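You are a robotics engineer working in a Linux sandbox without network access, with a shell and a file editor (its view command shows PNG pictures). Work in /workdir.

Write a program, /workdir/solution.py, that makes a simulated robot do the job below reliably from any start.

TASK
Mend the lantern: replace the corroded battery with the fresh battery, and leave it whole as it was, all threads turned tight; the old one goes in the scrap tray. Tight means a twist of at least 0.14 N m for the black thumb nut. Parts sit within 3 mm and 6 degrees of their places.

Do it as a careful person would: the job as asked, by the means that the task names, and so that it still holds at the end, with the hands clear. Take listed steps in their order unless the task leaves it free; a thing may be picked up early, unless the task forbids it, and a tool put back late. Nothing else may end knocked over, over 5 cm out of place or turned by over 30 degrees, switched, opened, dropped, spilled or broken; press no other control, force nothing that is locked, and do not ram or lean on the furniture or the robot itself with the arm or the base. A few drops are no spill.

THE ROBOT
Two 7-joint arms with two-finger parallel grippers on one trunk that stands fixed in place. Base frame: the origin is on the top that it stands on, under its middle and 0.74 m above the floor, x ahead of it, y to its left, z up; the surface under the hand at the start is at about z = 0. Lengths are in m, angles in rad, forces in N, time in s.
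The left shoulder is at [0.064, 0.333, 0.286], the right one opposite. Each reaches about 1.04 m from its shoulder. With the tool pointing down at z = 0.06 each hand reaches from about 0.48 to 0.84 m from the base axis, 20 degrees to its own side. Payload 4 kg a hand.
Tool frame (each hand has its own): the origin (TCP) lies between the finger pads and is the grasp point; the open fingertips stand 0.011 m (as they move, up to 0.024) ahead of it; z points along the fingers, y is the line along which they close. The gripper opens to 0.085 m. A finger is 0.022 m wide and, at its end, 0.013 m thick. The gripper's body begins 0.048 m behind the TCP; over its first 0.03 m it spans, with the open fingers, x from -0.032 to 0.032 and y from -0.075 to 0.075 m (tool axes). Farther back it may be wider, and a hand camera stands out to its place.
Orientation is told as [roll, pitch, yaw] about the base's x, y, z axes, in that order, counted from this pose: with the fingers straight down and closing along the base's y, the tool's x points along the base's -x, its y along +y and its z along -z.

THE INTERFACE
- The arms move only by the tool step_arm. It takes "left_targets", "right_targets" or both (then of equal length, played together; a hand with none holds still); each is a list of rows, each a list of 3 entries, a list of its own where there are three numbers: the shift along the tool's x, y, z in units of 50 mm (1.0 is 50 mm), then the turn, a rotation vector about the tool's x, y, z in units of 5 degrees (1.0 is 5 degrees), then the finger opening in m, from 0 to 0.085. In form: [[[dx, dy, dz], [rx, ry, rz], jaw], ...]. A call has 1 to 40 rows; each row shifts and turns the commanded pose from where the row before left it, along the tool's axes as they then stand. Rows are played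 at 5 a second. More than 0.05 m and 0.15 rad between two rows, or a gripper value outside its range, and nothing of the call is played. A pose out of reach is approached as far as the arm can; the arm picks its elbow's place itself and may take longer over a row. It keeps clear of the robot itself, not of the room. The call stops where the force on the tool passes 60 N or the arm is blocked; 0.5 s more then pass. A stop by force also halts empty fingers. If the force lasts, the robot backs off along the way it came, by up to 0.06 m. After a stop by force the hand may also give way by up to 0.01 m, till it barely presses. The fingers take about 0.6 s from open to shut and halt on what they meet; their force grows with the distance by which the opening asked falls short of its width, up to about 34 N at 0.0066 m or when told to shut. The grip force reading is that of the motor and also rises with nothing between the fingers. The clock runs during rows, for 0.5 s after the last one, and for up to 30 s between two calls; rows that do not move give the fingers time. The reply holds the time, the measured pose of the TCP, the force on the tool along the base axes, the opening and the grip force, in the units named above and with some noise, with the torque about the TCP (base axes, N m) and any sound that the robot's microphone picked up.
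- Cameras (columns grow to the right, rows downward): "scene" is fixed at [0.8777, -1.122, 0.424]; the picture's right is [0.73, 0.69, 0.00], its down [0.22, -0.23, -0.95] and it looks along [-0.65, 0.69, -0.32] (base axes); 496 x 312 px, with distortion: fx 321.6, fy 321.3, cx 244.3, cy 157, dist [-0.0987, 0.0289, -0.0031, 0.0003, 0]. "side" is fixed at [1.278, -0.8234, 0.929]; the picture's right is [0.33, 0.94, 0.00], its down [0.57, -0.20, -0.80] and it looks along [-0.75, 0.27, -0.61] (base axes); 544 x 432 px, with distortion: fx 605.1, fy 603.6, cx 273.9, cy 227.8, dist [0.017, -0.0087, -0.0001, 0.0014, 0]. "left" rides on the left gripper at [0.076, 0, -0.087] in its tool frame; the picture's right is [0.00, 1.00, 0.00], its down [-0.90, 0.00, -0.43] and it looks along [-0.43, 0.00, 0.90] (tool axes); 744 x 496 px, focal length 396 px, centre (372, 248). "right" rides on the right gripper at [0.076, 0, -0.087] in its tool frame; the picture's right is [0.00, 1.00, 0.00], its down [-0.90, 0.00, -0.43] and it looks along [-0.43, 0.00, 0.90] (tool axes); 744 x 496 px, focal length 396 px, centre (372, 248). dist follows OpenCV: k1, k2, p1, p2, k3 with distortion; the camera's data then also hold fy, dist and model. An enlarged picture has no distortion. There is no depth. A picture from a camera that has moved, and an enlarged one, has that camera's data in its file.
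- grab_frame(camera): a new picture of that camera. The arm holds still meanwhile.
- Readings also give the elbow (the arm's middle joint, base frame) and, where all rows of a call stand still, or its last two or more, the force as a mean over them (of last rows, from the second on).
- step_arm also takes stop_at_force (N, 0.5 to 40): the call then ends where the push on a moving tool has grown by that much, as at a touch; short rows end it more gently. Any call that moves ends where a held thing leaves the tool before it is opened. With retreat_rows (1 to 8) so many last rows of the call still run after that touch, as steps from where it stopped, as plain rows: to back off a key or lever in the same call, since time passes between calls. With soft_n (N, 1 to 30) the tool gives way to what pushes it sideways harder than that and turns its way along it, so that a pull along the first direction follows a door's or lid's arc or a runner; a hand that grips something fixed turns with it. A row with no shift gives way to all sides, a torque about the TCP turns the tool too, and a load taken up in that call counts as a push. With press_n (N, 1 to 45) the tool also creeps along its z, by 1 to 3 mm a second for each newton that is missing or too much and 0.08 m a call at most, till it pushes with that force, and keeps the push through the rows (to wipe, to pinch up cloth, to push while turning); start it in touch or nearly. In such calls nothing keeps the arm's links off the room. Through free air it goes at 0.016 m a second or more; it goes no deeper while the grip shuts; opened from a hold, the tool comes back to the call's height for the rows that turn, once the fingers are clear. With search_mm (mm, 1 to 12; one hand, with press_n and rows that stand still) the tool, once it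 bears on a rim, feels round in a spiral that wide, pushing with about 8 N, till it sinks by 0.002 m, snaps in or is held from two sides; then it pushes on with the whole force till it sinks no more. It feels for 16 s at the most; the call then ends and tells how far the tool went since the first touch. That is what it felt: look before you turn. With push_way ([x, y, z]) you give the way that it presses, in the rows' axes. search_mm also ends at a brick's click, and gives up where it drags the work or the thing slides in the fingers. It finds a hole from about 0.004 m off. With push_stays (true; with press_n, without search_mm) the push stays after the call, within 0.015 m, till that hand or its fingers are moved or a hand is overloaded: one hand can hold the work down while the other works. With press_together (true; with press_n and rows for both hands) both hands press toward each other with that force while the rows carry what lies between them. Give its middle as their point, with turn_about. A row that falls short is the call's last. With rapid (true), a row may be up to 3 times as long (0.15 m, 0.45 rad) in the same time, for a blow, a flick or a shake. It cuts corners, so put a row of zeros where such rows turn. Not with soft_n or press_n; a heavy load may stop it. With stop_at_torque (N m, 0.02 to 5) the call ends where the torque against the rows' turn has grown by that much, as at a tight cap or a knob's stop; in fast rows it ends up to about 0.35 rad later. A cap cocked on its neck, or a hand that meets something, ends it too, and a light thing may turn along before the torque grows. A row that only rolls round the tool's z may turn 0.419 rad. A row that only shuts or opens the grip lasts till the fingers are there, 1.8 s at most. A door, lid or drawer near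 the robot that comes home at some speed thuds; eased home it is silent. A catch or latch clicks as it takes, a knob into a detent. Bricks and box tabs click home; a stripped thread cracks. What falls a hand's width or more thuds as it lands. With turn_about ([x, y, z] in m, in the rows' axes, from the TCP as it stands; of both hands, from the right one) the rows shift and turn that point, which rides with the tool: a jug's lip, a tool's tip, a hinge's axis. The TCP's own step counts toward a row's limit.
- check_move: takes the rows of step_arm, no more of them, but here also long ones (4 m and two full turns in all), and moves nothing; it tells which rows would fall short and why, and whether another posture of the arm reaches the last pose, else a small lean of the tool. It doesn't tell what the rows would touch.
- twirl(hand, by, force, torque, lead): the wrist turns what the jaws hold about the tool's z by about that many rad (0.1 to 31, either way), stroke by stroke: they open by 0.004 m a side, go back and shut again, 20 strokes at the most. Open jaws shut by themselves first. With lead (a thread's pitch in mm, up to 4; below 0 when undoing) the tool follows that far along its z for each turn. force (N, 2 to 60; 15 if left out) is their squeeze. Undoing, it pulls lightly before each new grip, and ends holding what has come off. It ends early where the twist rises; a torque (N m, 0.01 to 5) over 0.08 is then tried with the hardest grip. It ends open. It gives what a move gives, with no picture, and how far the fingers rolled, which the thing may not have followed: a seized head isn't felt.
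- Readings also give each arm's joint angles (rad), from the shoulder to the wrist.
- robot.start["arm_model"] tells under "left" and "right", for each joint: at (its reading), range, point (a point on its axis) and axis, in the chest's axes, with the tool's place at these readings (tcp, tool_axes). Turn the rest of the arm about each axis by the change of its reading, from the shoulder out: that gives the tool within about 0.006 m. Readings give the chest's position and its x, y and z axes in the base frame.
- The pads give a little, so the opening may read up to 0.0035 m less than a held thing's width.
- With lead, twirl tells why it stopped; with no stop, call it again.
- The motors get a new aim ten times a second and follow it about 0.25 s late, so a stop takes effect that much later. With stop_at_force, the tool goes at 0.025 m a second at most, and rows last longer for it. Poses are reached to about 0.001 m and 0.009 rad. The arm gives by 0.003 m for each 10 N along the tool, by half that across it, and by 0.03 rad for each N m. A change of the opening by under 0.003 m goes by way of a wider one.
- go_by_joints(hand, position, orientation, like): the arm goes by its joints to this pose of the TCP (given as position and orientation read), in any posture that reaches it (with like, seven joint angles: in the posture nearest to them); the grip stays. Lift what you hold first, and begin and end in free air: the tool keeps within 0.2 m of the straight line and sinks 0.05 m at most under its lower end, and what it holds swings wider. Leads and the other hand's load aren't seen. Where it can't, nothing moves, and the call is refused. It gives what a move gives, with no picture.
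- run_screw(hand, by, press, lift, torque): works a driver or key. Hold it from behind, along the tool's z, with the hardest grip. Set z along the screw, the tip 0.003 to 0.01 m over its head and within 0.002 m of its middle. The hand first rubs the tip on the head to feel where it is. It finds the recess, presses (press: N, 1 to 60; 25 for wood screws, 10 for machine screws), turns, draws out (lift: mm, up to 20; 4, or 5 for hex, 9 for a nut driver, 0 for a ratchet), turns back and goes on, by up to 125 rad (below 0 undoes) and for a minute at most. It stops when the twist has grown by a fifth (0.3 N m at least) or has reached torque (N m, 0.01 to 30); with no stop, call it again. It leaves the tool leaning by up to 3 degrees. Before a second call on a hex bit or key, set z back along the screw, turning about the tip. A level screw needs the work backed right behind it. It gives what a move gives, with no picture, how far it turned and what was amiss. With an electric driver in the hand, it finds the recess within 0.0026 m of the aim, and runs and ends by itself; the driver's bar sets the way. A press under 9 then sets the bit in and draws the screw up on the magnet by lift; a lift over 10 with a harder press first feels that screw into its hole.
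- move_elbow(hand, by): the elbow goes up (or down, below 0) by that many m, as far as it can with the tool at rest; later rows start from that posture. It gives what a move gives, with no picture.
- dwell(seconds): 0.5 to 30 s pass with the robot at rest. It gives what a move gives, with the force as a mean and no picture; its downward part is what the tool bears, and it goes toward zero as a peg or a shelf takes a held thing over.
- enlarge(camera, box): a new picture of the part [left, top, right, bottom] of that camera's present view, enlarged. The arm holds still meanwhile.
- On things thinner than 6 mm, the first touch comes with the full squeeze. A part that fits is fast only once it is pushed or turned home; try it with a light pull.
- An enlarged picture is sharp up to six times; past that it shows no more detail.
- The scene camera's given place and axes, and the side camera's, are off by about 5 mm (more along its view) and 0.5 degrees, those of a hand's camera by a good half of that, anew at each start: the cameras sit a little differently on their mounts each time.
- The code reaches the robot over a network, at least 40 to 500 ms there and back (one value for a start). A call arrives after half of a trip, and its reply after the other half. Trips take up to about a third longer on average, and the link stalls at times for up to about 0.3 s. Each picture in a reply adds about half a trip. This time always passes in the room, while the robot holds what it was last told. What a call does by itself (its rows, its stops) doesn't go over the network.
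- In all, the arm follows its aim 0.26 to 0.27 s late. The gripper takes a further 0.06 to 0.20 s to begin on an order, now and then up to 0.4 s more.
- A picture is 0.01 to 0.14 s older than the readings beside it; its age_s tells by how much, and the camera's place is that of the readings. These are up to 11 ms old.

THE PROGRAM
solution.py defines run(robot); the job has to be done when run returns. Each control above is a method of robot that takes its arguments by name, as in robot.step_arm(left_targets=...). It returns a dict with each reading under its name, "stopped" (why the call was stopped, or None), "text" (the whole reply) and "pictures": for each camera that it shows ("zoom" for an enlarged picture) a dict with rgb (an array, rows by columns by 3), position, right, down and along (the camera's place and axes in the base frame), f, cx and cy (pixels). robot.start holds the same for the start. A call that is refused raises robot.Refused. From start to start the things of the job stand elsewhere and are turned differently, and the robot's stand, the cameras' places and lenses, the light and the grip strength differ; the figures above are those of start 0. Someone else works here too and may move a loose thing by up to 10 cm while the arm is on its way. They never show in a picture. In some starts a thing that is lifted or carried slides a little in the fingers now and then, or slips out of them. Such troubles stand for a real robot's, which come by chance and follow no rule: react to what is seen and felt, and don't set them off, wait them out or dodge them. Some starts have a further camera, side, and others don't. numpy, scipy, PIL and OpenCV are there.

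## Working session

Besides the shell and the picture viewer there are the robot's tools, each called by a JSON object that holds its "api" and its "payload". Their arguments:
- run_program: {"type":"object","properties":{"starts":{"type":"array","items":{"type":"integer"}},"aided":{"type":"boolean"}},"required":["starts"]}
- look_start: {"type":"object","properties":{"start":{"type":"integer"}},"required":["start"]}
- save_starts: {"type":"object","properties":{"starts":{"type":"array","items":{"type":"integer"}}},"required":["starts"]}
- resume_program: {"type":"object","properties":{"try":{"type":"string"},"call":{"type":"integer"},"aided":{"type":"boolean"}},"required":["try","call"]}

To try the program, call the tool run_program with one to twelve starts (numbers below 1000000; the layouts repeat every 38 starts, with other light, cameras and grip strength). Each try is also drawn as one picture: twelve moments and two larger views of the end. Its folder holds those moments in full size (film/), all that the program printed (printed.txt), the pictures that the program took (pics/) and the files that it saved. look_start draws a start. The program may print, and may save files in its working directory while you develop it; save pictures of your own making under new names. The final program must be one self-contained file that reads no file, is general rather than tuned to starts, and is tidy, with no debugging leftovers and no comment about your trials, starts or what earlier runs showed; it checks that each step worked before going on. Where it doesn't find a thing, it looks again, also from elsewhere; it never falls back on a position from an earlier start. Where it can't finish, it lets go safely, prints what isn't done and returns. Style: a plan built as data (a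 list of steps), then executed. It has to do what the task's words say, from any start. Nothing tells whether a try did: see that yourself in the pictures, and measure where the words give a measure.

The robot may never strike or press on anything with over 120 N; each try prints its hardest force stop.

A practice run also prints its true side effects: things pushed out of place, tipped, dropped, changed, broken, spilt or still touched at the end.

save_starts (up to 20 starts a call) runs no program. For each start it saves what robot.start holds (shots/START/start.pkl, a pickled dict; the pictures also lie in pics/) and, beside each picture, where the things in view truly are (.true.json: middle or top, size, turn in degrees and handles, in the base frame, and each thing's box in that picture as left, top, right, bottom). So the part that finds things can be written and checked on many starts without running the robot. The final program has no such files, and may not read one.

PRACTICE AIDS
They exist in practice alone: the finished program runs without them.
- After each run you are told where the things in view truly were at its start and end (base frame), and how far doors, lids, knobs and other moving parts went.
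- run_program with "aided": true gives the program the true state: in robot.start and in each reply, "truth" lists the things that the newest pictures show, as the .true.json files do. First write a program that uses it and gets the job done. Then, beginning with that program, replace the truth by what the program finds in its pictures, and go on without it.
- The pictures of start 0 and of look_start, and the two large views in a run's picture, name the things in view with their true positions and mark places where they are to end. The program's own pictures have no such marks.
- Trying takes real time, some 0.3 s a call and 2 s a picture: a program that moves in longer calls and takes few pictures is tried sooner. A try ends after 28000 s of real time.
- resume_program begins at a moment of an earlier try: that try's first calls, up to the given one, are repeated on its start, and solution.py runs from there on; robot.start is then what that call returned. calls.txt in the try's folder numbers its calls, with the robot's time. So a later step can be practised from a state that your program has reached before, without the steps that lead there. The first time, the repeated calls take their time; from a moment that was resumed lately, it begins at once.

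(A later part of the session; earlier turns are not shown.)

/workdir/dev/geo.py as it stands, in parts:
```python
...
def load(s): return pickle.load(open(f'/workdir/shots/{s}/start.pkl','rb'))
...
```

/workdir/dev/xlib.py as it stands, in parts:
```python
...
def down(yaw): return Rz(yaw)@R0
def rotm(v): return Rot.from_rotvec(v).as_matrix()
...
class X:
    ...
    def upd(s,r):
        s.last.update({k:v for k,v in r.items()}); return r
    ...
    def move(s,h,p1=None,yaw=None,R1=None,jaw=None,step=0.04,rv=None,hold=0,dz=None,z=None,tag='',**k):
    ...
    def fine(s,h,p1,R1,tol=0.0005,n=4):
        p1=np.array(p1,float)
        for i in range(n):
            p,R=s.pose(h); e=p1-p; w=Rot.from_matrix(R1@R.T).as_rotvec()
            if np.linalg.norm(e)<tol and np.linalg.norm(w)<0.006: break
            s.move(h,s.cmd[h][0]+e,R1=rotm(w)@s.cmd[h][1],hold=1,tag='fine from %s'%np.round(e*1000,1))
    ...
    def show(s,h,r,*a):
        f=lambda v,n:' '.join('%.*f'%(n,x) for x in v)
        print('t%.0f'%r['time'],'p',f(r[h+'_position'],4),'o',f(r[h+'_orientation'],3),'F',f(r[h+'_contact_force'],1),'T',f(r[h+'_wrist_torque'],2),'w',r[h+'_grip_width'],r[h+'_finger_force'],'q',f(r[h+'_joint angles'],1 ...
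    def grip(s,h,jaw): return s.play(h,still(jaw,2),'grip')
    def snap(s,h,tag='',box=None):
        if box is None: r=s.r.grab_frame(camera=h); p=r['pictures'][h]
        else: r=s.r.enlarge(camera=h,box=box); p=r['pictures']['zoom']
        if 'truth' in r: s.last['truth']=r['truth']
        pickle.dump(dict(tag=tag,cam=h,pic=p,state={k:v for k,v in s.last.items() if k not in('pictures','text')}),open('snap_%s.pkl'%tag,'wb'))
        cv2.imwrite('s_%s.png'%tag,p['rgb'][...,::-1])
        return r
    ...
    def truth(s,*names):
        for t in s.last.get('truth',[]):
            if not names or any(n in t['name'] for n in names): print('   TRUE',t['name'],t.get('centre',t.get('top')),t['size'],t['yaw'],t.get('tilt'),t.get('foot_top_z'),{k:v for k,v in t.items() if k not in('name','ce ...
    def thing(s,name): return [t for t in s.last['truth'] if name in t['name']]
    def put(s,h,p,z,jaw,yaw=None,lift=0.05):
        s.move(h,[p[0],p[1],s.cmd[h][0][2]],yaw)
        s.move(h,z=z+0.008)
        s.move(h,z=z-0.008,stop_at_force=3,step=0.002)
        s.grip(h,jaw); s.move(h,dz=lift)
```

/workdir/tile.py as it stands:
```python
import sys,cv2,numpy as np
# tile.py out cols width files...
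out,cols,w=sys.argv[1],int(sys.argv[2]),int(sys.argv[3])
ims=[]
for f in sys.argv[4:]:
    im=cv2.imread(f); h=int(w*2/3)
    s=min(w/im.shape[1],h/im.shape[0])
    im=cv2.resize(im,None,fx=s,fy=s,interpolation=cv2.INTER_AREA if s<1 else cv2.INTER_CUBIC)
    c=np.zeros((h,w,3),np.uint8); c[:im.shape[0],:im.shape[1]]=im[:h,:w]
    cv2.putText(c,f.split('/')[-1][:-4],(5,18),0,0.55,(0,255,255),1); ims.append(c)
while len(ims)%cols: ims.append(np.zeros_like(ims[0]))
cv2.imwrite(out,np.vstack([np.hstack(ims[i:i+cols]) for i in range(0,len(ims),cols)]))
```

```bash
cd /workdir; R=runs/013_start0; head -c 6500 $R/printed.txt | cut -c1-230;  python tile.py pics/t.png 4 470 $R/s_bar3.png $R/s_bat2.png $R/s_bat2s.png $R/s_bat3.png $R/s_bat4.png $R/s_bat5.png $R/s_fr0.png $R/s_fr1.png
```

```text
t410 p 0.3302 -0.5996 0.2402 o 0.000 0.000 2.356 F -0.6 -0.1 -0.7 T 0.00 0.01 -0.03 w 0.0157 33.4 q -0.8 0.2 0.0 1.8 0.0 1.1 0.0 e [0.2 0.4 0.2] jgo [-0.79  0.25  0.    1.8   0.    1.09  0.  ]
t411 p 0.3300 -0.5994 0.2400 o 0.000 0.000 2.356 F 0.0 0.9 0.5 T 0.00 0.00 -0.04 w 0.0157 33.6 q -0.8 0.2 0.0 1.8 0.0 1.1 0.0 e [0.  0.6 0. ] 
t413 p 0.3296 -0.5981 0.0384 o 0.002 0.017 2.356 F 0.0 -0.3 5.3 T -0.29 -0.23 0.00 w 0.0157 33.3 q -0.8 0.6 0.0 2.1 -0.0 0.4 0.0 e [-0.4  1.9  4.4] 
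t415 p 0.3300 -0.5993 0.0314 o 0.002 0.009 2.360 F -0.9 0.1 2.1 T -0.08 -0.10 0.04 w 0.0157 33.7 q -0.8 0.6 0.0 2.1 -0.0 0.4 0.0 e [ 0.   0.7 13.4]  stopped in row 5 (right hand): the force on the tool changed by as much as was as
t416 p 0.3294 -0.5986 0.0314 o 0.002 -0.002 2.360 F 0.5 -0.4 0.2 T -0.03 -0.01 -0.02 w 0.0305 0.1 q -0.8 0.6 0.0 2.1 -0.0 0.4 0.0 e [-0.6  0.7  0. ] grip
t418 p 0.3291 -0.6004 0.0804 o 0.002 0.000 2.358 F -0.2 0.4 0.0 T 0.02 -0.02 -0.04 w 0.0305 0.0 q -0.8 0.5 0.0 2.0 -0.0 0.6 0.0 e [-0.9 -1.1 -1. ] 
   TRUE yellow hold-down bar [0.348, -0.617, 0.025] [0.016, 0.086, 0.014] 45.0 25 [0.0, 0.05] 
t420 p 0.3282 -0.6012 0.2503 o 0.002 0.002 2.358 F 0.1 -0.3 -0.6 T 0.03 -0.01 0.02 w 0.055 0.1 q -0.8 0.2 0.0 1.8 -0.0 1.1 0.0 e [-1.8 -1.9  0.3] 
t425 p 0.2711 -0.4225 0.2499 o -0.004 0.005 1.105 F 0.9 -0.9 0.9 T 0.01 -0.01 -0.01 w 0.055 0.0 q -0.4 -0.1 -0.0 2.2 0.0 1.1 -1.6 e [-0.1 -0.2 -0.1] jgo [-0.42 -0.12  0.    2.16  0.    1.09 -1.62]
t426 p 0.2707 -0.4218 0.1915 o 0.000 -0.004 1.096 F 0.3 0.0 0.3 T 0.00 0.01 0.00 w 0.055 0.1 q -0.4 -0.0 -0.0 2.3 -0.0 0.9 -1.6 e [-0.5  0.5  1.5] 
t428 p 0.2722 -0.4231 0.1900 o 0.002 0.005 1.105 F 0.6 -0.8 0.0 T 0.02 0.02 -0.01 w 0.055 0.0 q -0.4 -0.0 -0.0 2.3 0.0 0.9 -1.6 e [ 0.5 -0.3  1.5] fine from [ 0.5 -0.5 -1.5]
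t433 p 0.2714 -0.4218 0.0738 o 0.002 0.005 1.105 F -0.7 0.5 -0.4 T -0.02 -0.01 0.03 w 0.055 0.1 q -0.4 0.3 0.0 2.5 0.0 0.3 -1.6 e [-0.3  1.  -1.2] 
t436 p 0.2723 -0.4237 0.0509 o 0.002 0.005 1.105 F 0.2 0.0 1.2 T -0.01 0.03 0.00 w 0.055 0.0 q -0.4 0.4 0.0 2.5 0.0 0.2 -1.6 e [ 0.6 -0.9  4.9]  stopped in row 15 (right hand): the force on the tool changed by as much as was asked
   TRUE red lantern body [0.276, -0.413, 0.08] [0.156, 0.1, 0.159] -117.0 0 [0.0, 0.159] 
   TRUE corroded battery [0.276, -0.413, 0.028] [0.105, 0.047, 0.047] -117.0 0 [0.005, 0.052] 
t438 p 0.2725 -0.4226 0.0578 o 0.000 0.005 1.105 F 0.9 -0.2 0.1 T 0.04 0.01 0.02 w 0.055 0.1 q -0.4 0.4 0.0 2.5 -0.0 0.2 -1.6 e [0.2 1.1 0.8] 
t440 p 0.2721 -0.4225 0.0576 o 0.004 0.005 1.105 F 0.0 -0.2 0.6 T 0.05 -0.03 -0.01 w 0.0468 34.4 q -0.4 0.4 0.0 2.5 -0.0 0.2 -1.6 e [-0.2  1.2  0.6] grip
t443 p 0.2720 -0.4246 0.0768 o 0.003 0.007 1.107 F -0.5 -0.4 -4.3 T -0.08 0.04 0.01 w 0.0468 33.4 q -0.4 0.3 0.0 2.5 0.0 0.3 -1.6 e [-0.3 -0.9 -0.2] 
t445 p 0.2718 -0.4245 0.0773 o 0.003 0.007 1.107 F 0.3 0.0 -4.5 T -0.04 -0.03 0.02 w 0.0468 33.0 q -0.4 0.3 0.0 2.5 0.0 0.3 -1.6 bat
   TRUE red lantern body [0.276, -0.414, 0.08] [0.156, 0.1, 0.159] -117.0 0 [0.0, 0.159] 
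   TRUE corroded battery [0.276, -0.415, 0.048] [0.105, 0.047, 0.047] -117.0 0 [0.025, 0.072] 
t453 p 0.2728 -0.4216 0.2401 o 0.003 0.007 1.107 F 0.0 1.4 -4.8 T -0.06 0.02 -0.03 w 0.0468 33.9 q -0.4 -0.1 0.0 2.2 0.0 1.1 -1.6 e [0.5 2.1 0.1] 
t456 p 0.2727 -0.4216 0.2399 o 0.003 0.007 1.107 F -0.6 0.1 -5.5 T -0.07 0.04 0.02 w 0.0468 33.5 q -0.4 -0.1 0.0 2.2 0.0 1.1 -1.6 bat
   TRUE red lantern body [0.276, -0.414, 0.08] [0.156, 0.1, 0.159] -117.0 0 [0.0, 0.159] 
   TRUE corroded battery [0.277, -0.413, 0.208] [0.105, 0.047, 0.047] -117.0 3 [0.182, 0.234] 
t461 p 0.4751 -0.6702 0.2398 o -0.002 0.000 2.334 F -0.4 0.6 -5.1 T 0.00 -0.05 0.01 w 0.0468 33.1 q -0.7 0.6 -0.0 1.3 0.0 1.3 -0.1 e [ 0.1 -0.2 -0.2] jgo [-0.69  0.59  0.    1.26  0.    1.29 -0.11]
t462 p 0.4751 -0.6700 0.2399 o -0.002 0.000 2.334 F 0.6 -0.1 -4.1 T -0.04 -0.04 -0.02 w 0.0468 33.9 q -0.7 0.6 -0.0 1.3 0.0 1.3 -0.1 e [ 0.1  0.  -0.1] 
t464 p 0.4745 -0.6678 0.0665 o 0.000 -0.007 2.335 F -0.2 -0.2 -0.9 T 0.14 0.17 0.02 w 0.0468 33.5 q -0.7 0.8 0.0 1.5 -0.0 0.9 -0.1 e [-0.5  2.2  2.5] 
t465 p 0.4743 -0.6684 0.0657 o 0.000 -0.009 2.335 F -0.2 -0.8 -3.3 T 0.01 0.04 -0.01 w 0.0468 33.5 q -0.7 0.8 0.0 1.5 -0.0 0.9 -0.1 e [-0.7  1.6 17.7]  stopped in row 3 (right hand): the force on the tool changed by as much as was
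t467 p 0.4751 -0.6691 0.0660 o 0.000 0.002 2.335 F 0.7 -0.8 0.2 T -0.02 0.01 -0.01 w 0.0708 0.1 q -0.7 0.8 0.0 1.5 -0.0 0.9 -0.1 e [ 0.8 -0.7  0.3] grip
t469 p 0.4732 -0.6699 0.2155 o 0.000 0.002 2.335 F -0.9 0.3 0.8 T -0.01 0.03 -0.01 w 0.0708 0.1 q -0.7 0.6 0.0 1.3 -0.0 1.2 -0.1 e [-1.1 -1.5 -0.2] 
   TRUE fresh battery [0.553, -0.535, 0.024] [0.105, 0.047, 0.047] 24.0 0 [0.0, 0.047] 
   TRUE corroded battery [0.468, -0.662, 0.028] [0.105, 0.047, 0.047] -46.0 0 [0.004, 0.051] 
t474 p 0.5630 -0.5304 0.2003 o 0.002 -0.003 -2.728 F -0.5 0.3 -0.2 T -0.02 0.02 -0.01 w 0.0708 0.0 q -0.4 0.6 -0.0 1.3 0.0 1.2 0.8 e [-0.   0.1  0.3] jgo [-0.38  0.63  0.    1.31  0.    1.2   0.8 ]
t477 p 0.5654 -0.5369 0.0599 o 0.025 0.002 -2.731 F -0.4 -4.3 12.8 T -0.50 -0.17 -0.05 w 0.0731 6.2 q -0.4 0.8 -0.0 1.5 0.0 0.8 0.8 e [ 2.4 -6.4  7.9] 
t478 p 0.5631 -0.5283 0.0469 o -0.017 0.001 -2.712 F 2.1 -2.3 6.0 T -0.12 -0.02 0.06 w 0.0747 3.2 q -0.4 0.8 -0.0 1.5 0.0 0.8 0.8 e [ 2.4 -4.1  2.8] fine from [-2.4  6.4 -7.9]
t484 p 0.5619 -0.5256 0.0478 o -0.027 0.002 -2.710 F 0.4 1.2 7.7 T -0.01 0.02 0.01 w 0.0318 17.1 q -0.4 0.8 -0.0 1.5 0.0 0.9 0.8 e [ 1.2 -1.4  3.7] grip
t486 p 0.5577 -0.5250 0.2596 o -0.030 -0.002 -2.712 F 0.5 0.2 -0.3 T 0.02 0.00 -0.01 w 0.0318 17.0 q -0.4 0.6 -0.0 1.2 -0.0 1.4 0.8 e [-3.  -0.8 -0.4] 
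t489 p 0.5579 -0.5251 0.2593 o -0.030 -0.002 -2.712 F 0.0 0.5 1.1 T -0.01 0.03 0.01 w 0.0318 16.9 q -0.4 0.6 -0.0 1.2 -0.0 1.4 0.8 fresh
   TRUE fresh battery [0.577, -0.535, 0.024] [0.105, 0.047, 0.047] 25.0 0 [0.0, 0.047] 
t497 p 0.2711 -0.4224 0.2601 o 0.000 0.002 1.103 F 0.2 1.3 0.0 T -0.03 -0.02 0.00 w 0.0318 17.6 q -0.4 -0.1 0.0 2.1 0.0 1.1 -1.6 e [-0.1 -0.1  0.1] jgo [-0.42 -0.13  0.    2.14  0.    1.13 -1.62]
t499 p 0.2727 -0.4219 0.2249 o 0.000 0.002 1.103 F -0.8 1.0 0.7 T 0.00 0.00 0.01 w 0.0318 17.1 q -0.4 -0.1 0.0 2.2 0.0 1.0 -1.6 e [ 1.5  0.4 -0.1] 
t500 p 0.2713 -0.4232 0.2257 o 0.000 0.002 1.094 F 0.8 0.0 -0.6 T -0.
```

View /workdir/pics/t.png

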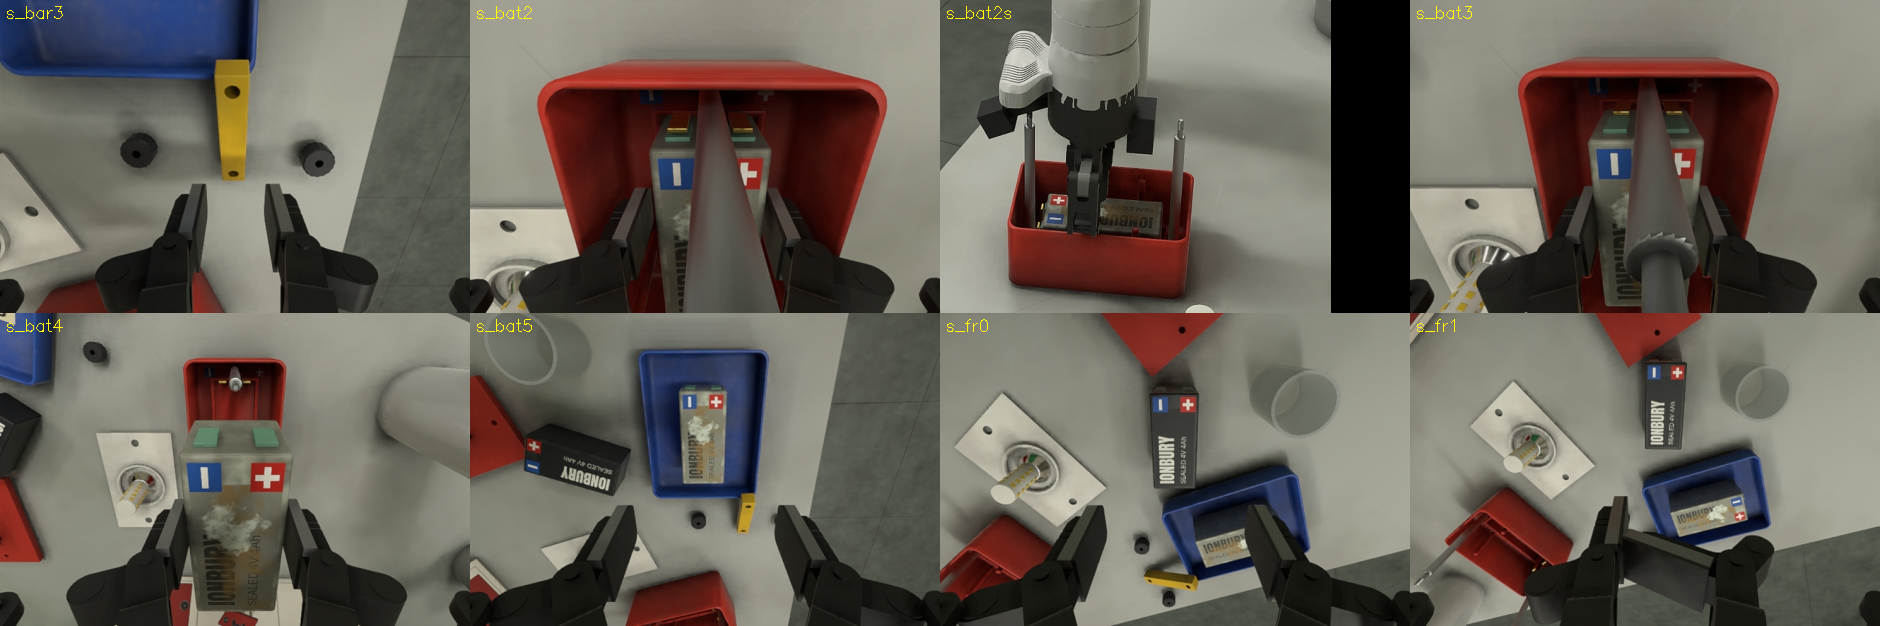

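```bash
cd /workdir; R=runs/013_start0; python - <<'EOF'
import pickle
for t in ['bat5','fr0','fr1','fr2']:
    s=pickle.load(open(f'/workdir/runs/013_start0/snap_{t}.pkl','rb'))
    print(t,s['state']['time'],[(x['name'],x.get('centre'),x['yaw']) for x in s['state']['truth'] if 'fresh' in x['name'] or 'hood' in x['name']])
EOF
ls $R/film; sed -n '1,200p' $R/calls.txt | tail -30 | head -3; grep -n "" $R/calls.txt | sed -n 173,215p | cut -d: -f2 | tr '\n' ';'
```

```text
bat5 469.2 [('fresh battery', [0.553, -0.535, 0.024], 24.0), ('red lantern hood', [0.68, -0.443, 0.022], -117.0)]
fr0 473.9 [('fresh battery', [0.553, -0.535, 0.024], 24.0), ('red lantern hood', [0.68, -0.443, 0.022], -117.0)]
fr1 488.8 [('fresh battery', [0.577, -0.535, 0.024], 25.0), ('red lantern hood', [0.681, -0.439, 0.022], -124.0)]
fr2 497.1 [('fresh battery', [0.577, -0.535, 0.024], 25.0), ('red lantern hood', [0.681, -0.439, 0.022], -124.0)]
00_395s.png
01_417s.png
02_417s.png
03_440s.png
04_464s.png
05_464s.png
06_489s.png
07_489s.png
08_515s.png
09_543s.png
10_543s.png
11_543s.png
171 395.0 s grab_frame
172 401.0 s step_arm
173 410.4 s go_by_joints
173 410.4 s go_by_joints;174 411.4 s step_arm;175 413.3 s step_arm;176 415.1 s step_arm;177 416.4 s step_arm;178 417.6 s step_arm;179 417.8 s grab_frame;180 419.7 s step_arm;181 425.3 s go_by_joints;182 426.4 s step_arm;183 427.6 s step_arm;184 432.9 s step_arm;185 436.5 s step_arm;186 436.7 s grab_frame;187 437.1 s enlarge;188 438.2 s step_arm;189 439.7 s step_arm;190 442.7 s step_arm;191 445.4 s dwell;192 445.6 s grab_frame;193 453.0 s step_arm;194 455.7 s dwell;195 455.9 s grab_frame;196 461.3 s go_by_joints;197 462.4 s step_arm;198 464.1 s step_arm;199 465.4 s step_arm;200 466.9 s step_arm;201 469.2 s step_arm;202 469.4 s grab_frame;203 473.9 s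 go_by_joints;204 474.1 s grab_frame;205 476.6 s step_arm;206 478.2 s step_arm;207 484.1 s step_arm;208 486.1 s step_arm;209 488.8 s dwell;210 489.0 s grab_frame;211 497.1 s go_by_joints;212 497.3 s grab_frame;213 499.0 s step_arm;214 500.1 s step_arm;215 501.3 s step_arm;
```

View /workdir/runs/013_start0/film.png

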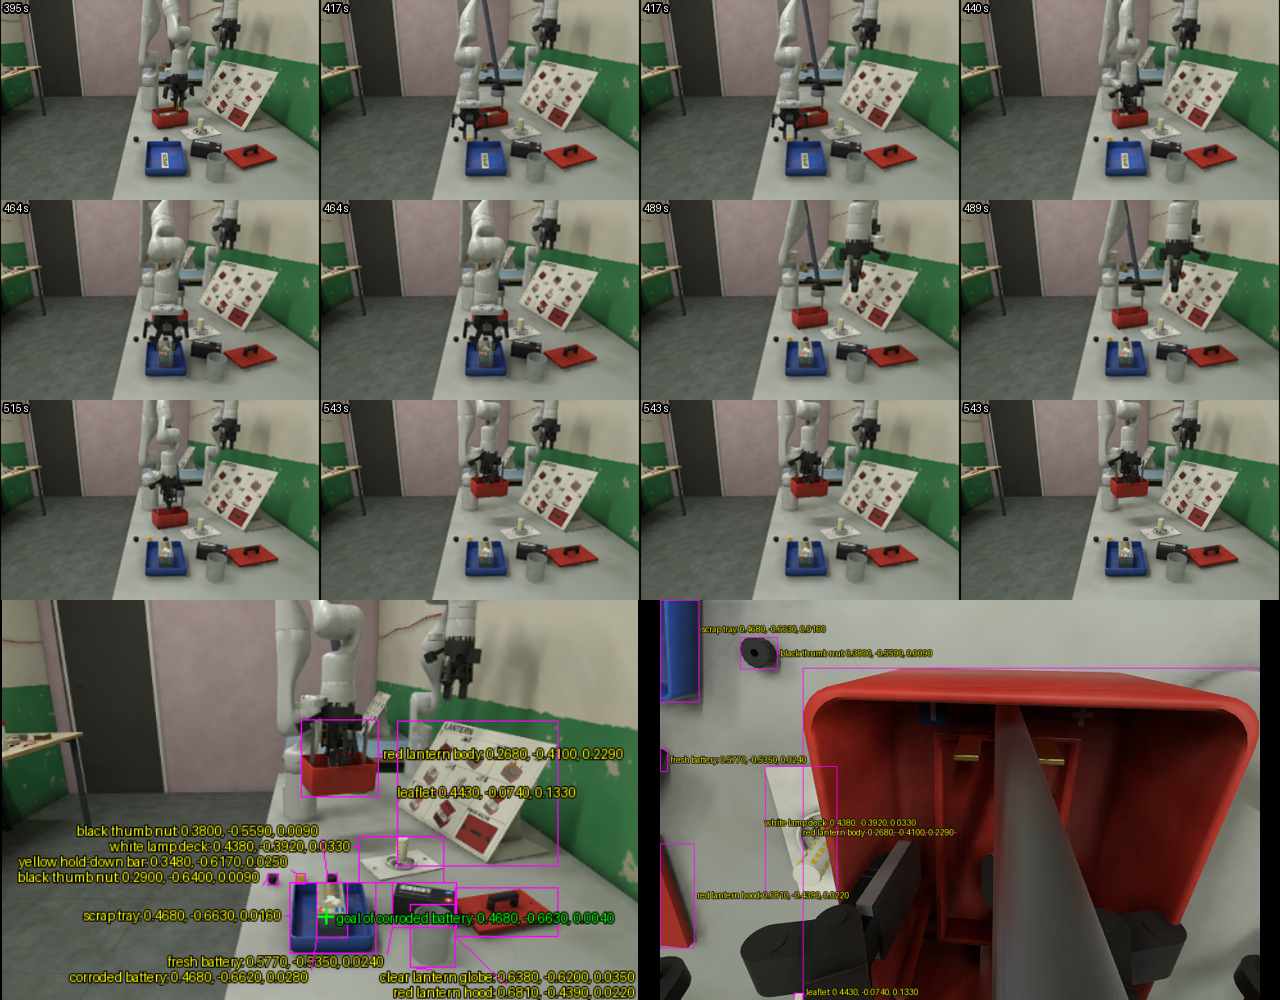

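```bash
cd /workdir; cat > dev/x8.py <<'EOF'
def weigh(x,h,tag,t=2):
    r=x.upd(x.r.dwell(seconds=t)); x.show(h,r,tag)
def run(robot):
    x=X(robot); h='right'; x.jaw[h]=0.07
    L=np.array([0.2762,-0.4125,0]); a=np.radians(-117); ex=np.array([np.cos(a),np.sin(a),0]); ey=np.array([-np.sin(a),np.cos(a),0]); ez=np.array([0,0,1.])
    def lean(Y,f): return down(Y)@rotm([0,-f,0])
    for z in (0.15,0.11,0.085):
        x.move(h,z=z,step=0.01,stop_at_force=3); x.snap(h,'f%d'%(z*1000)); x.truth('fresh','hood')
    t=x.thing('fresh')[0]; b=np.radians(t['yaw']); F=np.array(t['centre'])*[1,1,0]; R=lean(b+np.pi,0.1)
    print('tool z',R[:,2],'x',R[:,0])
    G=F+0.042*ez-0.012*R[:,2]
    x.move(h,G+0.035*ez,R1=R); x.fine(h,G+0.035*ez,R,n=1); x.move(h,G,step=0.005,stop_at_force=3); x.snap(h,'fg'); x.truth('fresh')
    x.grip(h,0); x.move(h,dz=0.03)
    for i in range(5):
        x.snap(h,'fh%d'%i); x.truth('fresh'); weigh(x,h,'',10)
    x.move(h,z=0.26); x.snap(h,'fr1'); x.truth('fresh')
    R=lean(a+np.pi,0.1); G=L+0.047*ez-0.012*R[:,2]
    x.move(h,G+0.2*ez,R1=R); x.snap(h,'fr2'); x.truth('fresh','body')
    x.move(h,z=0.225,step=0.01); x.fine(h,G*[1,1,0]+0.225*ez,R,n=2); x.snap(h,'fr3'); x.truth('fresh','body')
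EOF
cat dev/xlib.py dev/x8.py > solution.py
```

```text
(no output)
```

{"api": "resume_program", "payload": {"try": "013_start0", "call": 204, "aided": true}}

```text
start 0: the program ran to its end; ended at 555 s after 29 calls; force stops 0; side effects: none; picture: runs/014_start0/film.png
truly, at the start (base frame, m): red lantern body middle [0.278, -0.412, 0.08], turned -118.0 degrees; fresh battery middle [0.553, -0.535, 0.024], turned 24.0 degrees; white lamp deck middle [0.278, -0.412, 0.101], turned -118.0 degrees; clear lantern globe middle [0.278, -0.412, 0.107], turned -118.0 degrees; red lantern hood middle [0.278, -0.412, 0.159], turned -118.0 degrees; black thumb nut middle [0.308, -0.356, 0.161], turned -118.0 degrees; black thumb nut middle [0.248, -0.468, 0.161], turned -118.0 degrees; scrap top [0.467, -0.662, 0.004], turned -46.0 degrees; leaflet middle [0.443, -0.074, 0.133], turned -29.0 degrees; scrap tray middle [0.467, -0.662, 0.016], turned -46.0 degrees
truly, at the end (base frame, m): red lantern body middle [0.276, -0.413, 0.08], turned -117.0 degrees; fresh battery middle [0.587, -0.566, 0.024], turned 21.0 degrees; yellow hold-down bar middle [0.348, -0.618, 0.025], turned 45.0 degrees; white lamp deck middle [0.438, -0.392, 0.033], turned -117.0 degrees; clear lantern globe middle [0.638, -0.62, 0.035], turned -117.0 degrees; red lantern hood middle [0.68, -0.443, 0.022], turned -117.0 degrees; black thumb nut middle [0.38, -0.559, 0.009], turned -156.0 degrees; black thumb nut middle [0.29, -0.64, 0.009], turned -132.0 degrees; corroded battery middle [0.468, -0.662, 0.028], turned -46.0 degrees; scrap top [0.468, -0.663, 0.004], turned -46.0 degrees; leaflet middle [0.443, -0.074, 0.133], turned -29.0 degrees; scrap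 tray middle [0.468, -0.663, 0.016], turned -46.0 degrees
0.566, 0.024] [0.105, 0.047, 0.047] 21.0 0 [0.0, 0.047] 
t489 p 0.5881 -0.5653 0.0855 o -0.003 -0.107 -2.770 F -0.1 -0.5 0.2 T 0.00 0.02 -0.01 w 0.0 27.2 q -0.4 0.9 0.0 1.2 0.1 1.1 0.7 e [-0.4  0.1 -0.3] grip
t490 p 0.5872 -0.5660 0.1151 o -0.003 -0.107 -2.770 F 0.1 0.6 0.1 T 0.01 -0.04 -0.03 w 0.0 27.0 q -0.4 0.9 0.0 1.2 0.1 1.2 0.7 e [-1.3 -0.6 -0.7] 
   TRUE fresh battery [0.587, -0.566, 0.024] [0.105, 0.047, 0.047] 21.0 0 [0.0, 0.047] 
t501 p 0.5875 -0.5658 0.1154 o -0.003 -0.107 -2.770 F -0.3 0.0 0.6 T 0.00 0.00 0.02 w 0.0 26.3 q -0.4 0.9 0.0 1.2 0.1 1.2 0.7 
   TRUE fresh battery [0.587, -0.566, 0.024] [0.105, 0.047, 0.047] 21.0 0 [0.0, 0.047] 
t512 p 0.5875 -0.5658 0.1154 o -0.003 -0.107 -2.770 F -0.1 0.5 -0.7 T -0.01 -0.01 0.03 w 0.0 26.7 q -0.4 0.9 0.0 1.2 0.1 1.2 0.7 
   TRUE fresh battery [0.587, -0.566, 0.024] [0.105, 0.047, 0.047] 21.0 0 [0.0, 0.047] 
t523 p 0.5875 -0.5658 0.1154 o -0.003 -0.107 -2.770 F 0.1 0.5 0.5 T -0.02 -0.01 0.00 w 0.0 26.4 q -0.4 0.9 0.0 1.2 0.1 1.2 0.7 
   TRUE fresh battery [0.587, -0.566, 0.024] [0.105, 0.047, 0.047] 21.0 0 [0.0, 0.047] 
t534 p 0.5875 -0.5658 0.1154 o -0.003 -0.107 -2.770 F -0.3 -0.6 0.4 T 0.03 -0.03 -0.05 w 0.0 26.6 q -0.4 0.9 0.0 1.2 0.1 1.2 0.7 
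   TRUE fresh battery [0.587, -0.566, 0.024] [0.105, 0.047, 0.047] 21.0 0 [0.0, 0.047] 
t545 p 0.5875 -0.5658 0.1154 o -0.003 -0.107 -2.770 F 0.8 -0.2 0.1 T 0.03 0.00 0.02 w 0.0 27.1 q -0.4 0.9 0.0 1.2 0.1 1.2 0.7 
t546 p 0.5885 -0.5643 0.2615 o -0.003 -0.105 -2.768 F 0.2 -0.3 0.1 T 0.01 0.02 0.00 w 0.0 26.8 q -0.4 0.8 0.0 0.9 0.1 1.6 0.8 e [0.  1.1 1.5] 
   TRUE fresh battery [0.587, -0.566, 0.024] [0.105, 0.047, 0.047] 21.0 0 [0.0, 0.047] 
t551 p 0.2738 -0.4128 0.2604 o 0.007 -0.103 1.098 F 0.1 -0.5 -0.2 T 0.01 -0.03 0.02 w 0.0 27.0 q -0.2 -0.1 0.3 2.1 -0.1 1.1 -1.6 e [-1.9  0.8  1.5] 
   TRUE red lantern body [0.276, -0.413, 0.08] [0.156, 0.1, 0.159] -117.0 0 [0.0, 0.159] 
   TRUE fresh battery [0.587, -0.566, 0.024] [0.105, 0.047, 0.047] 21.0 0 [0.0, 0.047] 
t553 p 0.2754 -0.4127 0.2255 o 0.011 -0.103 1.099 F 0.3 -1.3 -0.1 T 0.01 -0.01 0.00 w 0.0 27.4 q -0.2 -0.1 0.3 2.2 -0.1 1.0 -1.5 e [-0.3  0.9  0.5] 
t554 p 0.2759 -0.4134 0.2253 o -0.004 -0.098 1.102 F -0.1 -0.4 0.0 T -0.03 0.01 -0.01 w 0.0 27.1 q -0.2 -0.1 0.3 2.2 -0.1 1.0 -1.5 e [-0.   1.   0.8] fine from [ 0.3 -0.9 -0.5]
   TRUE red lantern body [0.276, -0.413, 0.08] [0.156, 0.1, 0.159] -117.0 0 [0.0, 0.159] 
   TRUE fresh battery [0.587, -0.566, 0.024] [0.105, 0.047, 0.047] 21.0 0 [0.0, 0.047]
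```

```bash
cd /workdir; R=$(ls -d runs/* | tail -1); head -c 4000 $R/printed.txt | cut -c1-200
```

```text
t478 p 0.5632 -0.5318 0.1494 o 0.002 -0.003 -2.726 F 0.1 0.4 -0.7 T -0.03 0.01 0.02 w 0.0704 0.1 q -0.4 0.7 -0.0 1.4 0.0 1.1 0.8 e [-0.2 -1.6 -0.6] 
   TRUE fresh battery [0.553, -0.535, 0.024] [0.105, 0.047, 0.047] 24.0 0 [0.0, 0.047] 
   TRUE red lantern hood [0.68, -0.443, 0.022] [0.156, 0.1, 0.044] -117.0 0 [0.0, 0.044] 
t480 p 0.5625 -0.5323 0.1095 o 0.002 -0.003 -2.726 F -0.1 -0.1 -0.9 T -0.01 -0.04 0.03 w 0.0704 0.0 q -0.4 0.7 -0.0 1.4 0.0 1.0 0.8 e [-0.9 -2.1 -0.5] 
   TRUE fresh battery [0.553, -0.535, 0.024] [0.105, 0.047, 0.047] 24.0 0 [0.0, 0.047] 
   TRUE red lantern hood [0.68, -0.443, 0.022] [0.156, 0.1, 0.044] -117.0 0 [0.0, 0.044] 
t483 p 0.5625 -0.5308 0.0837 o 0.004 -0.003 -2.726 F 0.1 1.2 0.0 T 0.01 0.00 0.00 w 0.0704 0.1 q -0.4 0.8 -0.0 1.5 0.0 0.9 0.8 e [-0.9 -0.6 -1.3] 
   TRUE fresh battery [0.587, -0.566, 0.024] [0.105, 0.047, 0.047] 21.0 0 [0.0, 0.047] 
   TRUE red lantern hood [0.68, -0.443, 0.022] [0.156, 0.1, 0.044] -117.0 0 [0.0, 0.044] 
tool z [-0.09320252 -0.0357771  -0.99500417] x [ 0.92891641  0.3565776  -0.09983342]
t484 p 0.5878 -0.5680 0.0883 o -0.002 -0.094 -2.776 F 0.4 -0.2 0.4 T -0.03 0.03 -0.02 w 0.0704 0.1 q -0.4 0.9 0.0 1.2 0.0 1.1 0.7 e [-0.3 -2.4 -0.6] 
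t485 p 0.5882 -0.5654 0.0895 o 0.002 -0.103 -2.775 F -0.7 0.8 -0.4 T 0.01 -0.01 -0.01 w 0.0704 0.0 q -0.4 0.9 0.0 1.2 0.1 1.1 0.7 e [-0.2 -2.3 -0.1] fine from [0.3 2.4 0.6]
t487 p 0.5885 -0.5654 0.0858 o 0.003 -0.103 -2.775 F -1.0 -0.1 1.8 T -0.03 0.00 0.01 w 0.0707 0.3 q -0.4 0.9 0.0 1.2 0.1 1.1 0.7 e [ 0.4  0.2 31.9]  stopped in row 3 (right hand): the force on the too
   TRUE fresh battery [0.587, -0.566, 0.024] [0.105, 0.047, 0.047] 21.0 0 [0.0, 0.047] 
t489 p 0.5881 -0.5653 0.0855 o -0.003 -0.107 -2.770 F -0.1 -0.5 0.2 T 0.00 0.02 -0.01 w 0.0 27.2 q -0.4 0.9 0.0 1.2 0.1 1.1 0.7 e [-0.4  0.1 -0.3] grip
t490 p 0.5872 -0.5660 0.1151 o -0.003 -0.107 -2.770 F 0.1 0.6 0.1 T 0.01 -0.04 -0.03 w 0.0 27.0 q -0.4 0.9 0.0 1.2 0.1 1.2 0.7 e [-1.3 -0.6 -0.7] 
   TRUE fresh battery [0.587, -0.566, 0.024] [0.105, 0.047, 0.047] 21.0 0 [0.0, 0.047] 
t501 p 0.5875 -0.5658 0.1154 o -0.003 -0.107 -2.770 F -0.3 0.0 0.6 T 0.00 0.00 0.02 w 0.0 26.3 q -0.4 0.9 0.0 1.2 0.1 1.2 0.7 
   TRUE fresh battery [0.587, -0.566, 0.024] [0.105, 0.047, 0.047] 21.0 0 [0.0, 0.047] 
t512 p 0.5875 -0.5658 0.1154 o -0.003 -0.107 -2.770 F -0.1 0.5 -0.7 T -0.01 -0.01 0.03 w 0.0 26.7 q -0.4 0.9 0.0 1.2 0.1 1.2 0.7 
   TRUE fresh battery [0.587, -0.566, 0.024] [0.105, 0.047, 0.047] 21.0 0 [0.0, 0.047] 
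t523 p 0.5875 -0.5658 0.1154 o -0.003 -0.107 -2.770 F 0.1 0.5 0.5 T -0.02 -0.01 0.00 w 0.0 26.4 q -0.4 0.9 0.0 1.2 0.1 1.2 0.7 
   TRUE fresh battery [0.587, -0.566, 0.024] [0.105, 0.047, 0.047] 21.0 0 [0.0, 0.047] 
t534 p 0.5875 -0.5658 0.1154 o -0.003 -0.107 -2.770 F -0.3 -0.6 0.4 T 0.03 -0.03 -0.05 w 0.0 26.6 q -0.4 0.9 0.0 1.2 0.1 1.2 0.7 
   TRUE fresh battery [0.587, -0.566, 0.024] [0.105, 0.047, 0.047] 21.0 0 [0.0, 0.047] 
t545 p 0.5875 -0.5658 0.1154 o -0.003 -0.107 -2.770 F 0.8 -0.2 0.1 T 0.03 0.00 0.02 w 0.0 27.1 q -0.4 0.9 0.0 1.2 0.1 1.2 0.7 
t546 p 0.5885 -0.5643 0.2615 o -0.003 -0.105 -2.768 F 0.2 -0.3 0.1 T 0.01 0.02 0.00 w 0.0 26.8 q -0.4 0.8 0.0 0.9 0.1 1.6 0.8 e [0.  1.1 1.5] 
   TRUE fresh battery [0.587, -0.566, 0.024] [0.105, 0.047, 0.047] 21.0 0 [0.0, 0.047] 
t551 p 0.2738 -0.4128 0.2604 o 0.007 -0.103 1.098 F 0.1 -0.5 -0.2 T 0.01 -0.03 0.02 w 0.0 27.0 q -0.2 -0.1 0.3 2.1 -0.1 1.1 -1.6 e [-1.9  0.8  1.5] 
   TRUE red lantern body [0.276, -0.413, 0.08] [0.156, 0.1, 0.159] -117.0 0 [0.0, 0.159] 
   TRUE fresh battery [0.587, -0.566, 0.024] [0.105, 0.047, 0.047] 21.0 0 [0.0, 0.047] 
t553 p 0.2754 -0.4127 0.2255 o 0.011 -0.103 1.099 F 0.3 -1.3 -0.1 T 0.01 -0.01 0.00 w 0.0 27.4 q -0.2 -0.1 0.3 2.2 -0.1 1.0 -1.5 e [-0.3  0.9  0.5] 
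t554 p 0.2759 -0.4134 0.2253 o -0.004 -0.098 1.102 F -0.1 -0.4 0.0 T -0.03 0.01 -0.01 w 0.0 27.1 q -0.2 -0.1 0.3 2.2 -0.1 1
```

```bash
cd /workdir; sed -n 205,212p runs/014_start0/calls.txt; cat > dev/x8.py <<'EOF'
def weigh(x,h,tag,t=2):
    r=x.upd(x.r.dwell(seconds=t)); x.show(h,r,tag)
def run(robot):
    x=X(robot); h='right'; x.jaw[h]=0.08
    L=np.array([0.2762,-0.4125,0]); a=np.radians(-117); ex=np.array([np.cos(a),np.sin(a),0]); ey=np.array([-np.sin(a),np.cos(a),0]); ez=np.array([0,0,1.])
    def lean(Y,f): return down(Y)@rotm([0,-f,0])
    x.move(h,z=0.15); x.move(h,[0.638,-0.62,0.15],2.4); x.move(h,z=0.066,step=0.01,stop_at_force=4); x.grip(h,0.052); x.move(h,z=0.18); x.put(h,[0.52,-0.47],0.066,0.08,lift=0.09)
    x.snap(h,'f'); x.truth('fresh','globe')
    t=x.thing('fresh')[0]; b=np.radians(t['yaw']); F=np.array(t['centre'])*[1,1,0]; R=lean(b+np.pi,0.1)
    G=F+0.04*ez-0.012*R[:,2]
    x.move(h,G+0.1*ez,R1=R,jaw=0.06); x.move(h,dz=-0.06); x.fine(h,G+0.04*ez,R,n=1); x.move(h,G,step=0.005,stop_at_force=3); x.snap(h,'fg'); x.truth('fresh')
    x.grip(h,0); x.move(h,dz=0.03)
    for i in range(4):
        x.snap(h,'fh%d'%i); x.truth('fresh'); weigh(x,h,'',10)
    x.move(h,z=0.26); x.snap(h,'fr1'); x.truth('fresh')
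    R=lean(a+np.pi,0.1); G=L+0.045*ez-0.012*R[:,2]
    x.move(h,G+0.2*ez,R1=R); x.snap(h,'fr2'); x.truth('fresh','body')
    x.move(h,z=0.225,step=0.01); x.fine(h,G*[1,1,0]+0.225*ez,R,n=2); x.snap(h,'fr3'); x.truth('fresh','body')
    x.move(h,z=0.11,step=0.01,stop_at_force=4); x.fine(h,G*[1,1,0]+0.11*ez,R,n=2); x.snap(h,'fr4'); x.truth('fresh','body')
    for i in range(14):
        r=x.move(h,dz=-0.005,step=0.0025,stop_at_force=12,hold=2)
        if r['stopped'] or r['right_contact_force'][2]>10: break
    x.snap(h,'fr5'); x.truth('fresh','body')
    x.grip(h,0.055); x.move(h,z=0.2,step=0.01,stop_at_force=5); x.snap(h,'fr6'); x.truth('fresh','body')
EOF
cat dev/xlib.py dev/x8.py > solution.py
```

```text
205 477.9 s step_arm
206 478.1 s grab_frame
207 480.5 s step_arm
208 480.8 s grab_frame
209 482.7 s step_arm
210 482.9 s grab_frame
211 484.2 s step_arm
212 485.3 s step_arm
```

{"api": "resume_program", "payload": {"try": "014_start0", "call": 210, "aided": true}}

```text
start 0: the program ran to its end; ended at 599 s after 50 calls; force stops 0; side effects: none; picture: runs/015_start0/film.png
truly, at the start (base frame, m): red lantern body middle [0.278, -0.412, 0.08], turned -118.0 degrees; fresh battery middle [0.553, -0.535, 0.024], turned 24.0 degrees; white lamp deck middle [0.278, -0.412, 0.101], turned -118.0 degrees; clear lantern globe middle [0.278, -0.412, 0.107], turned -118.0 degrees; red lantern hood middle [0.278, -0.412, 0.159], turned -118.0 degrees; black thumb nut middle [0.308, -0.356, 0.161], turned -118.0 degrees; black thumb nut middle [0.248, -0.468, 0.161], turned -118.0 degrees; scrap top [0.467, -0.662, 0.004], turned -46.0 degrees; leaflet middle [0.443, -0.074, 0.133], turned -29.0 degrees; scrap tray middle [0.467,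 -0.662, 0.016], turned -46.0 degrees
truly, at the end (base frame, m): red lantern body middle [0.274, -0.419, 0.08], turned -117.0 degrees; fresh battery middle [0.274, -0.418, 0.047], turned -117.0 degrees; yellow hold-down bar middle [0.348, -0.618, 0.025], turned 45.0 degrees; white lamp deck middle [0.438, -0.392, 0.033], turned -117.0 degrees; clear lantern globe middle [0.52, -0.469, 0.035], turned -117.0 degrees; red lantern hood middle [0.68, -0.443, 0.022], turned -117.0 degrees; black thumb nut middle [0.38, -0.559, 0.009], turned -156.0 degrees; black thumb nut middle [0.29, -0.64, 0.009], turned -132.0 degrees; corroded battery middle [0.468, -0.662, 0.028], turned -46.0 degrees; leaflet middle [0.443, -0.074, 0.133], turned -29.0 degrees; scrap tray middle [0.468, -0.663, 0.016], turned -46.0 degrees
.00 0.03 0.01 w 0.0466 33.5 q -0.2 0.2 0.3 2.5 -0.3 0.5 -1.2 e [-1.9  0.4  0.5] 
t575 p 0.2772 -0.4131 0.1103 o 0.002 -0.103 1.103 F -1.2 0.2 -4.4 T -0.01 0.03 -0.01 w 0.0466 33.8 q -0.3 0.2 0.3 2.5 -0.3 0.5 -1.2 e [-0.3  0.9  0.8] fine from [-0.6 -0.9 -0.5]
t576 p 0.2752 -0.4144 0.1094 o 0.005 -0.094 1.093 F 0.3 -0.1 -4.6 T -0.01 0.01 0.01 w 0.0466 32.8 q -0.2 0.2 0.3 2.5 -0.3 0.5 -1.2 e [-0.8  0.   0.2] fine from [-1.5 -0.5 -0.3]
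   TRUE red lantern body [0.276, -0.413, 0.08] [0.156, 0.1, 0.159] -117.0 0 [0.0, 0.159] 
   TRUE fresh battery [0.275, -0.415, 0.081] [0.105, 0.047, 0.047] -117.0 1 [0.057, 0.105] 
t578 p 0.2749 -0.4145 0.1031 o 0.005 -0.094 1.093 F 0.0 0.3 -4.2 T 0.01 0.01 -0.01 w 0.0466 33.5 q -0.3 0.2 0.3 2.5 -0.4 0.5 -1.2 e [-1.1 -0.1 -1.1] 
t580 p 0.2746 -0.4161 0.0990 o 0.005 -0.094 1.093 F 1.1 -0.2 -4.7 T 0.01 -0.01 0.00 w 0.0466 33.3 q -0.3 0.2 0.3 2.5 -0.4 0.5 -1.2 e [-1.4 -1.7 -0.2] 
t582 p 0.2750 -0.4160 0.0950 o 0.003 -0.091 1.092 F -0.2 1.6 -1.7 T -0.16 0.05 -0.01 w 0.0466 33.7 q -0.3 0.3 0.3 2.5 -0.4 0.4 -1.1 e [-1.  -1.6  0.8] 
t583 p 0.2752 -0.4147 0.0915 o -0.005 -0.085 1.096 F 2.1 3.3 6.7 T -0.41 0.16 0.04 w 0.0466 33.0 q -0.3 0.3 0.3 2.5 -0.4 0.4 -1.1 e [-0.8 -0.3  2.3] 
t585 p 0.2757 -0.4144 0.0867 o -0.002 -0.086 1.096 F 1.3 3.3 4.5 T -0.39 0.20 -0.04 w 0.0466 34.3 q -0.3 0.3 0.3 2.5 -0.4 0.4 -1.1 e [-0.3  0.   2.5] 
t587 p 0.2753 -0.4151 0.0812 o -0.002 -0.085 1.093 F 0.6 1.5 4.1 T -0.35 0.25 -0.03 w 0.0466 33.7 q -0.3 0.3 0.2 2.5 -0.5 0.4 -1.1 e [-0.7 -0.7  2. ] 
t588 p 0.2756 -0.4148 0.0764 o -0.002 -0.084 1.092 F 0.6 0.9 4.6 T -0.41 0.23 -0.04 w 0.0466 33.8 q -0.3 0.3 0.2 2.5 -0.5 0.3 -1.1 e [-0.4 -0.4  2.2] 
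t590 p 0.2755 -0.4153 0.0726 o 0.000 -0.087 1.093 F -1.5 1.1 11.3 T -0.28 0.23 -0.01 w 0.0466 34.3 q -0.3 0.3 0.2 2.5 -0.5 0.3 -1.0 e [-0.5 -0.9  3.4] 
   TRUE red lantern body [0.274, -0.419, 0.08] [0.156, 0.1, 0.159] -117.0 0 [0.0, 0.159] 
   TRUE fresh battery [0.274, -0.418, 0.047] [0.105, 0.047, 0.047] -117.0 22 [0.005, 0.089] 
t592 p 0.2754 -0.4150 0.0726 o 0.000 -0.089 1.093 F -1.0 -0.2 0.0 T -0.02 0.00 -0.01 w 0.0557 0.1 q -0.3 0.3 0.2 2.5 -0.5 0.3 -1.0 e [-0.6 -0.6  3.4] grip
t598 p 0.2752 -0.4158 0.2002 o -0.002 -0.098 1.094 F -0.1 0.1 -0.8 T -0.03 0.01 -0.01 w 0.0557 0.2 q -0.2 -0.0 0.3 2.3 -0.1 0.9 -1.5 e [-0.8 -1.4  0.2] 
   TRUE red lantern body [0.274, -0.419, 0.08] [0.156, 0.1, 0.159] -117.0 0 [0.0, 0.159] 
   TRUE fresh battery [0.274, -0.418, 0.047] [0.105, 0.047, 0.047] -117.0 22 [0.005, 0.089]
```

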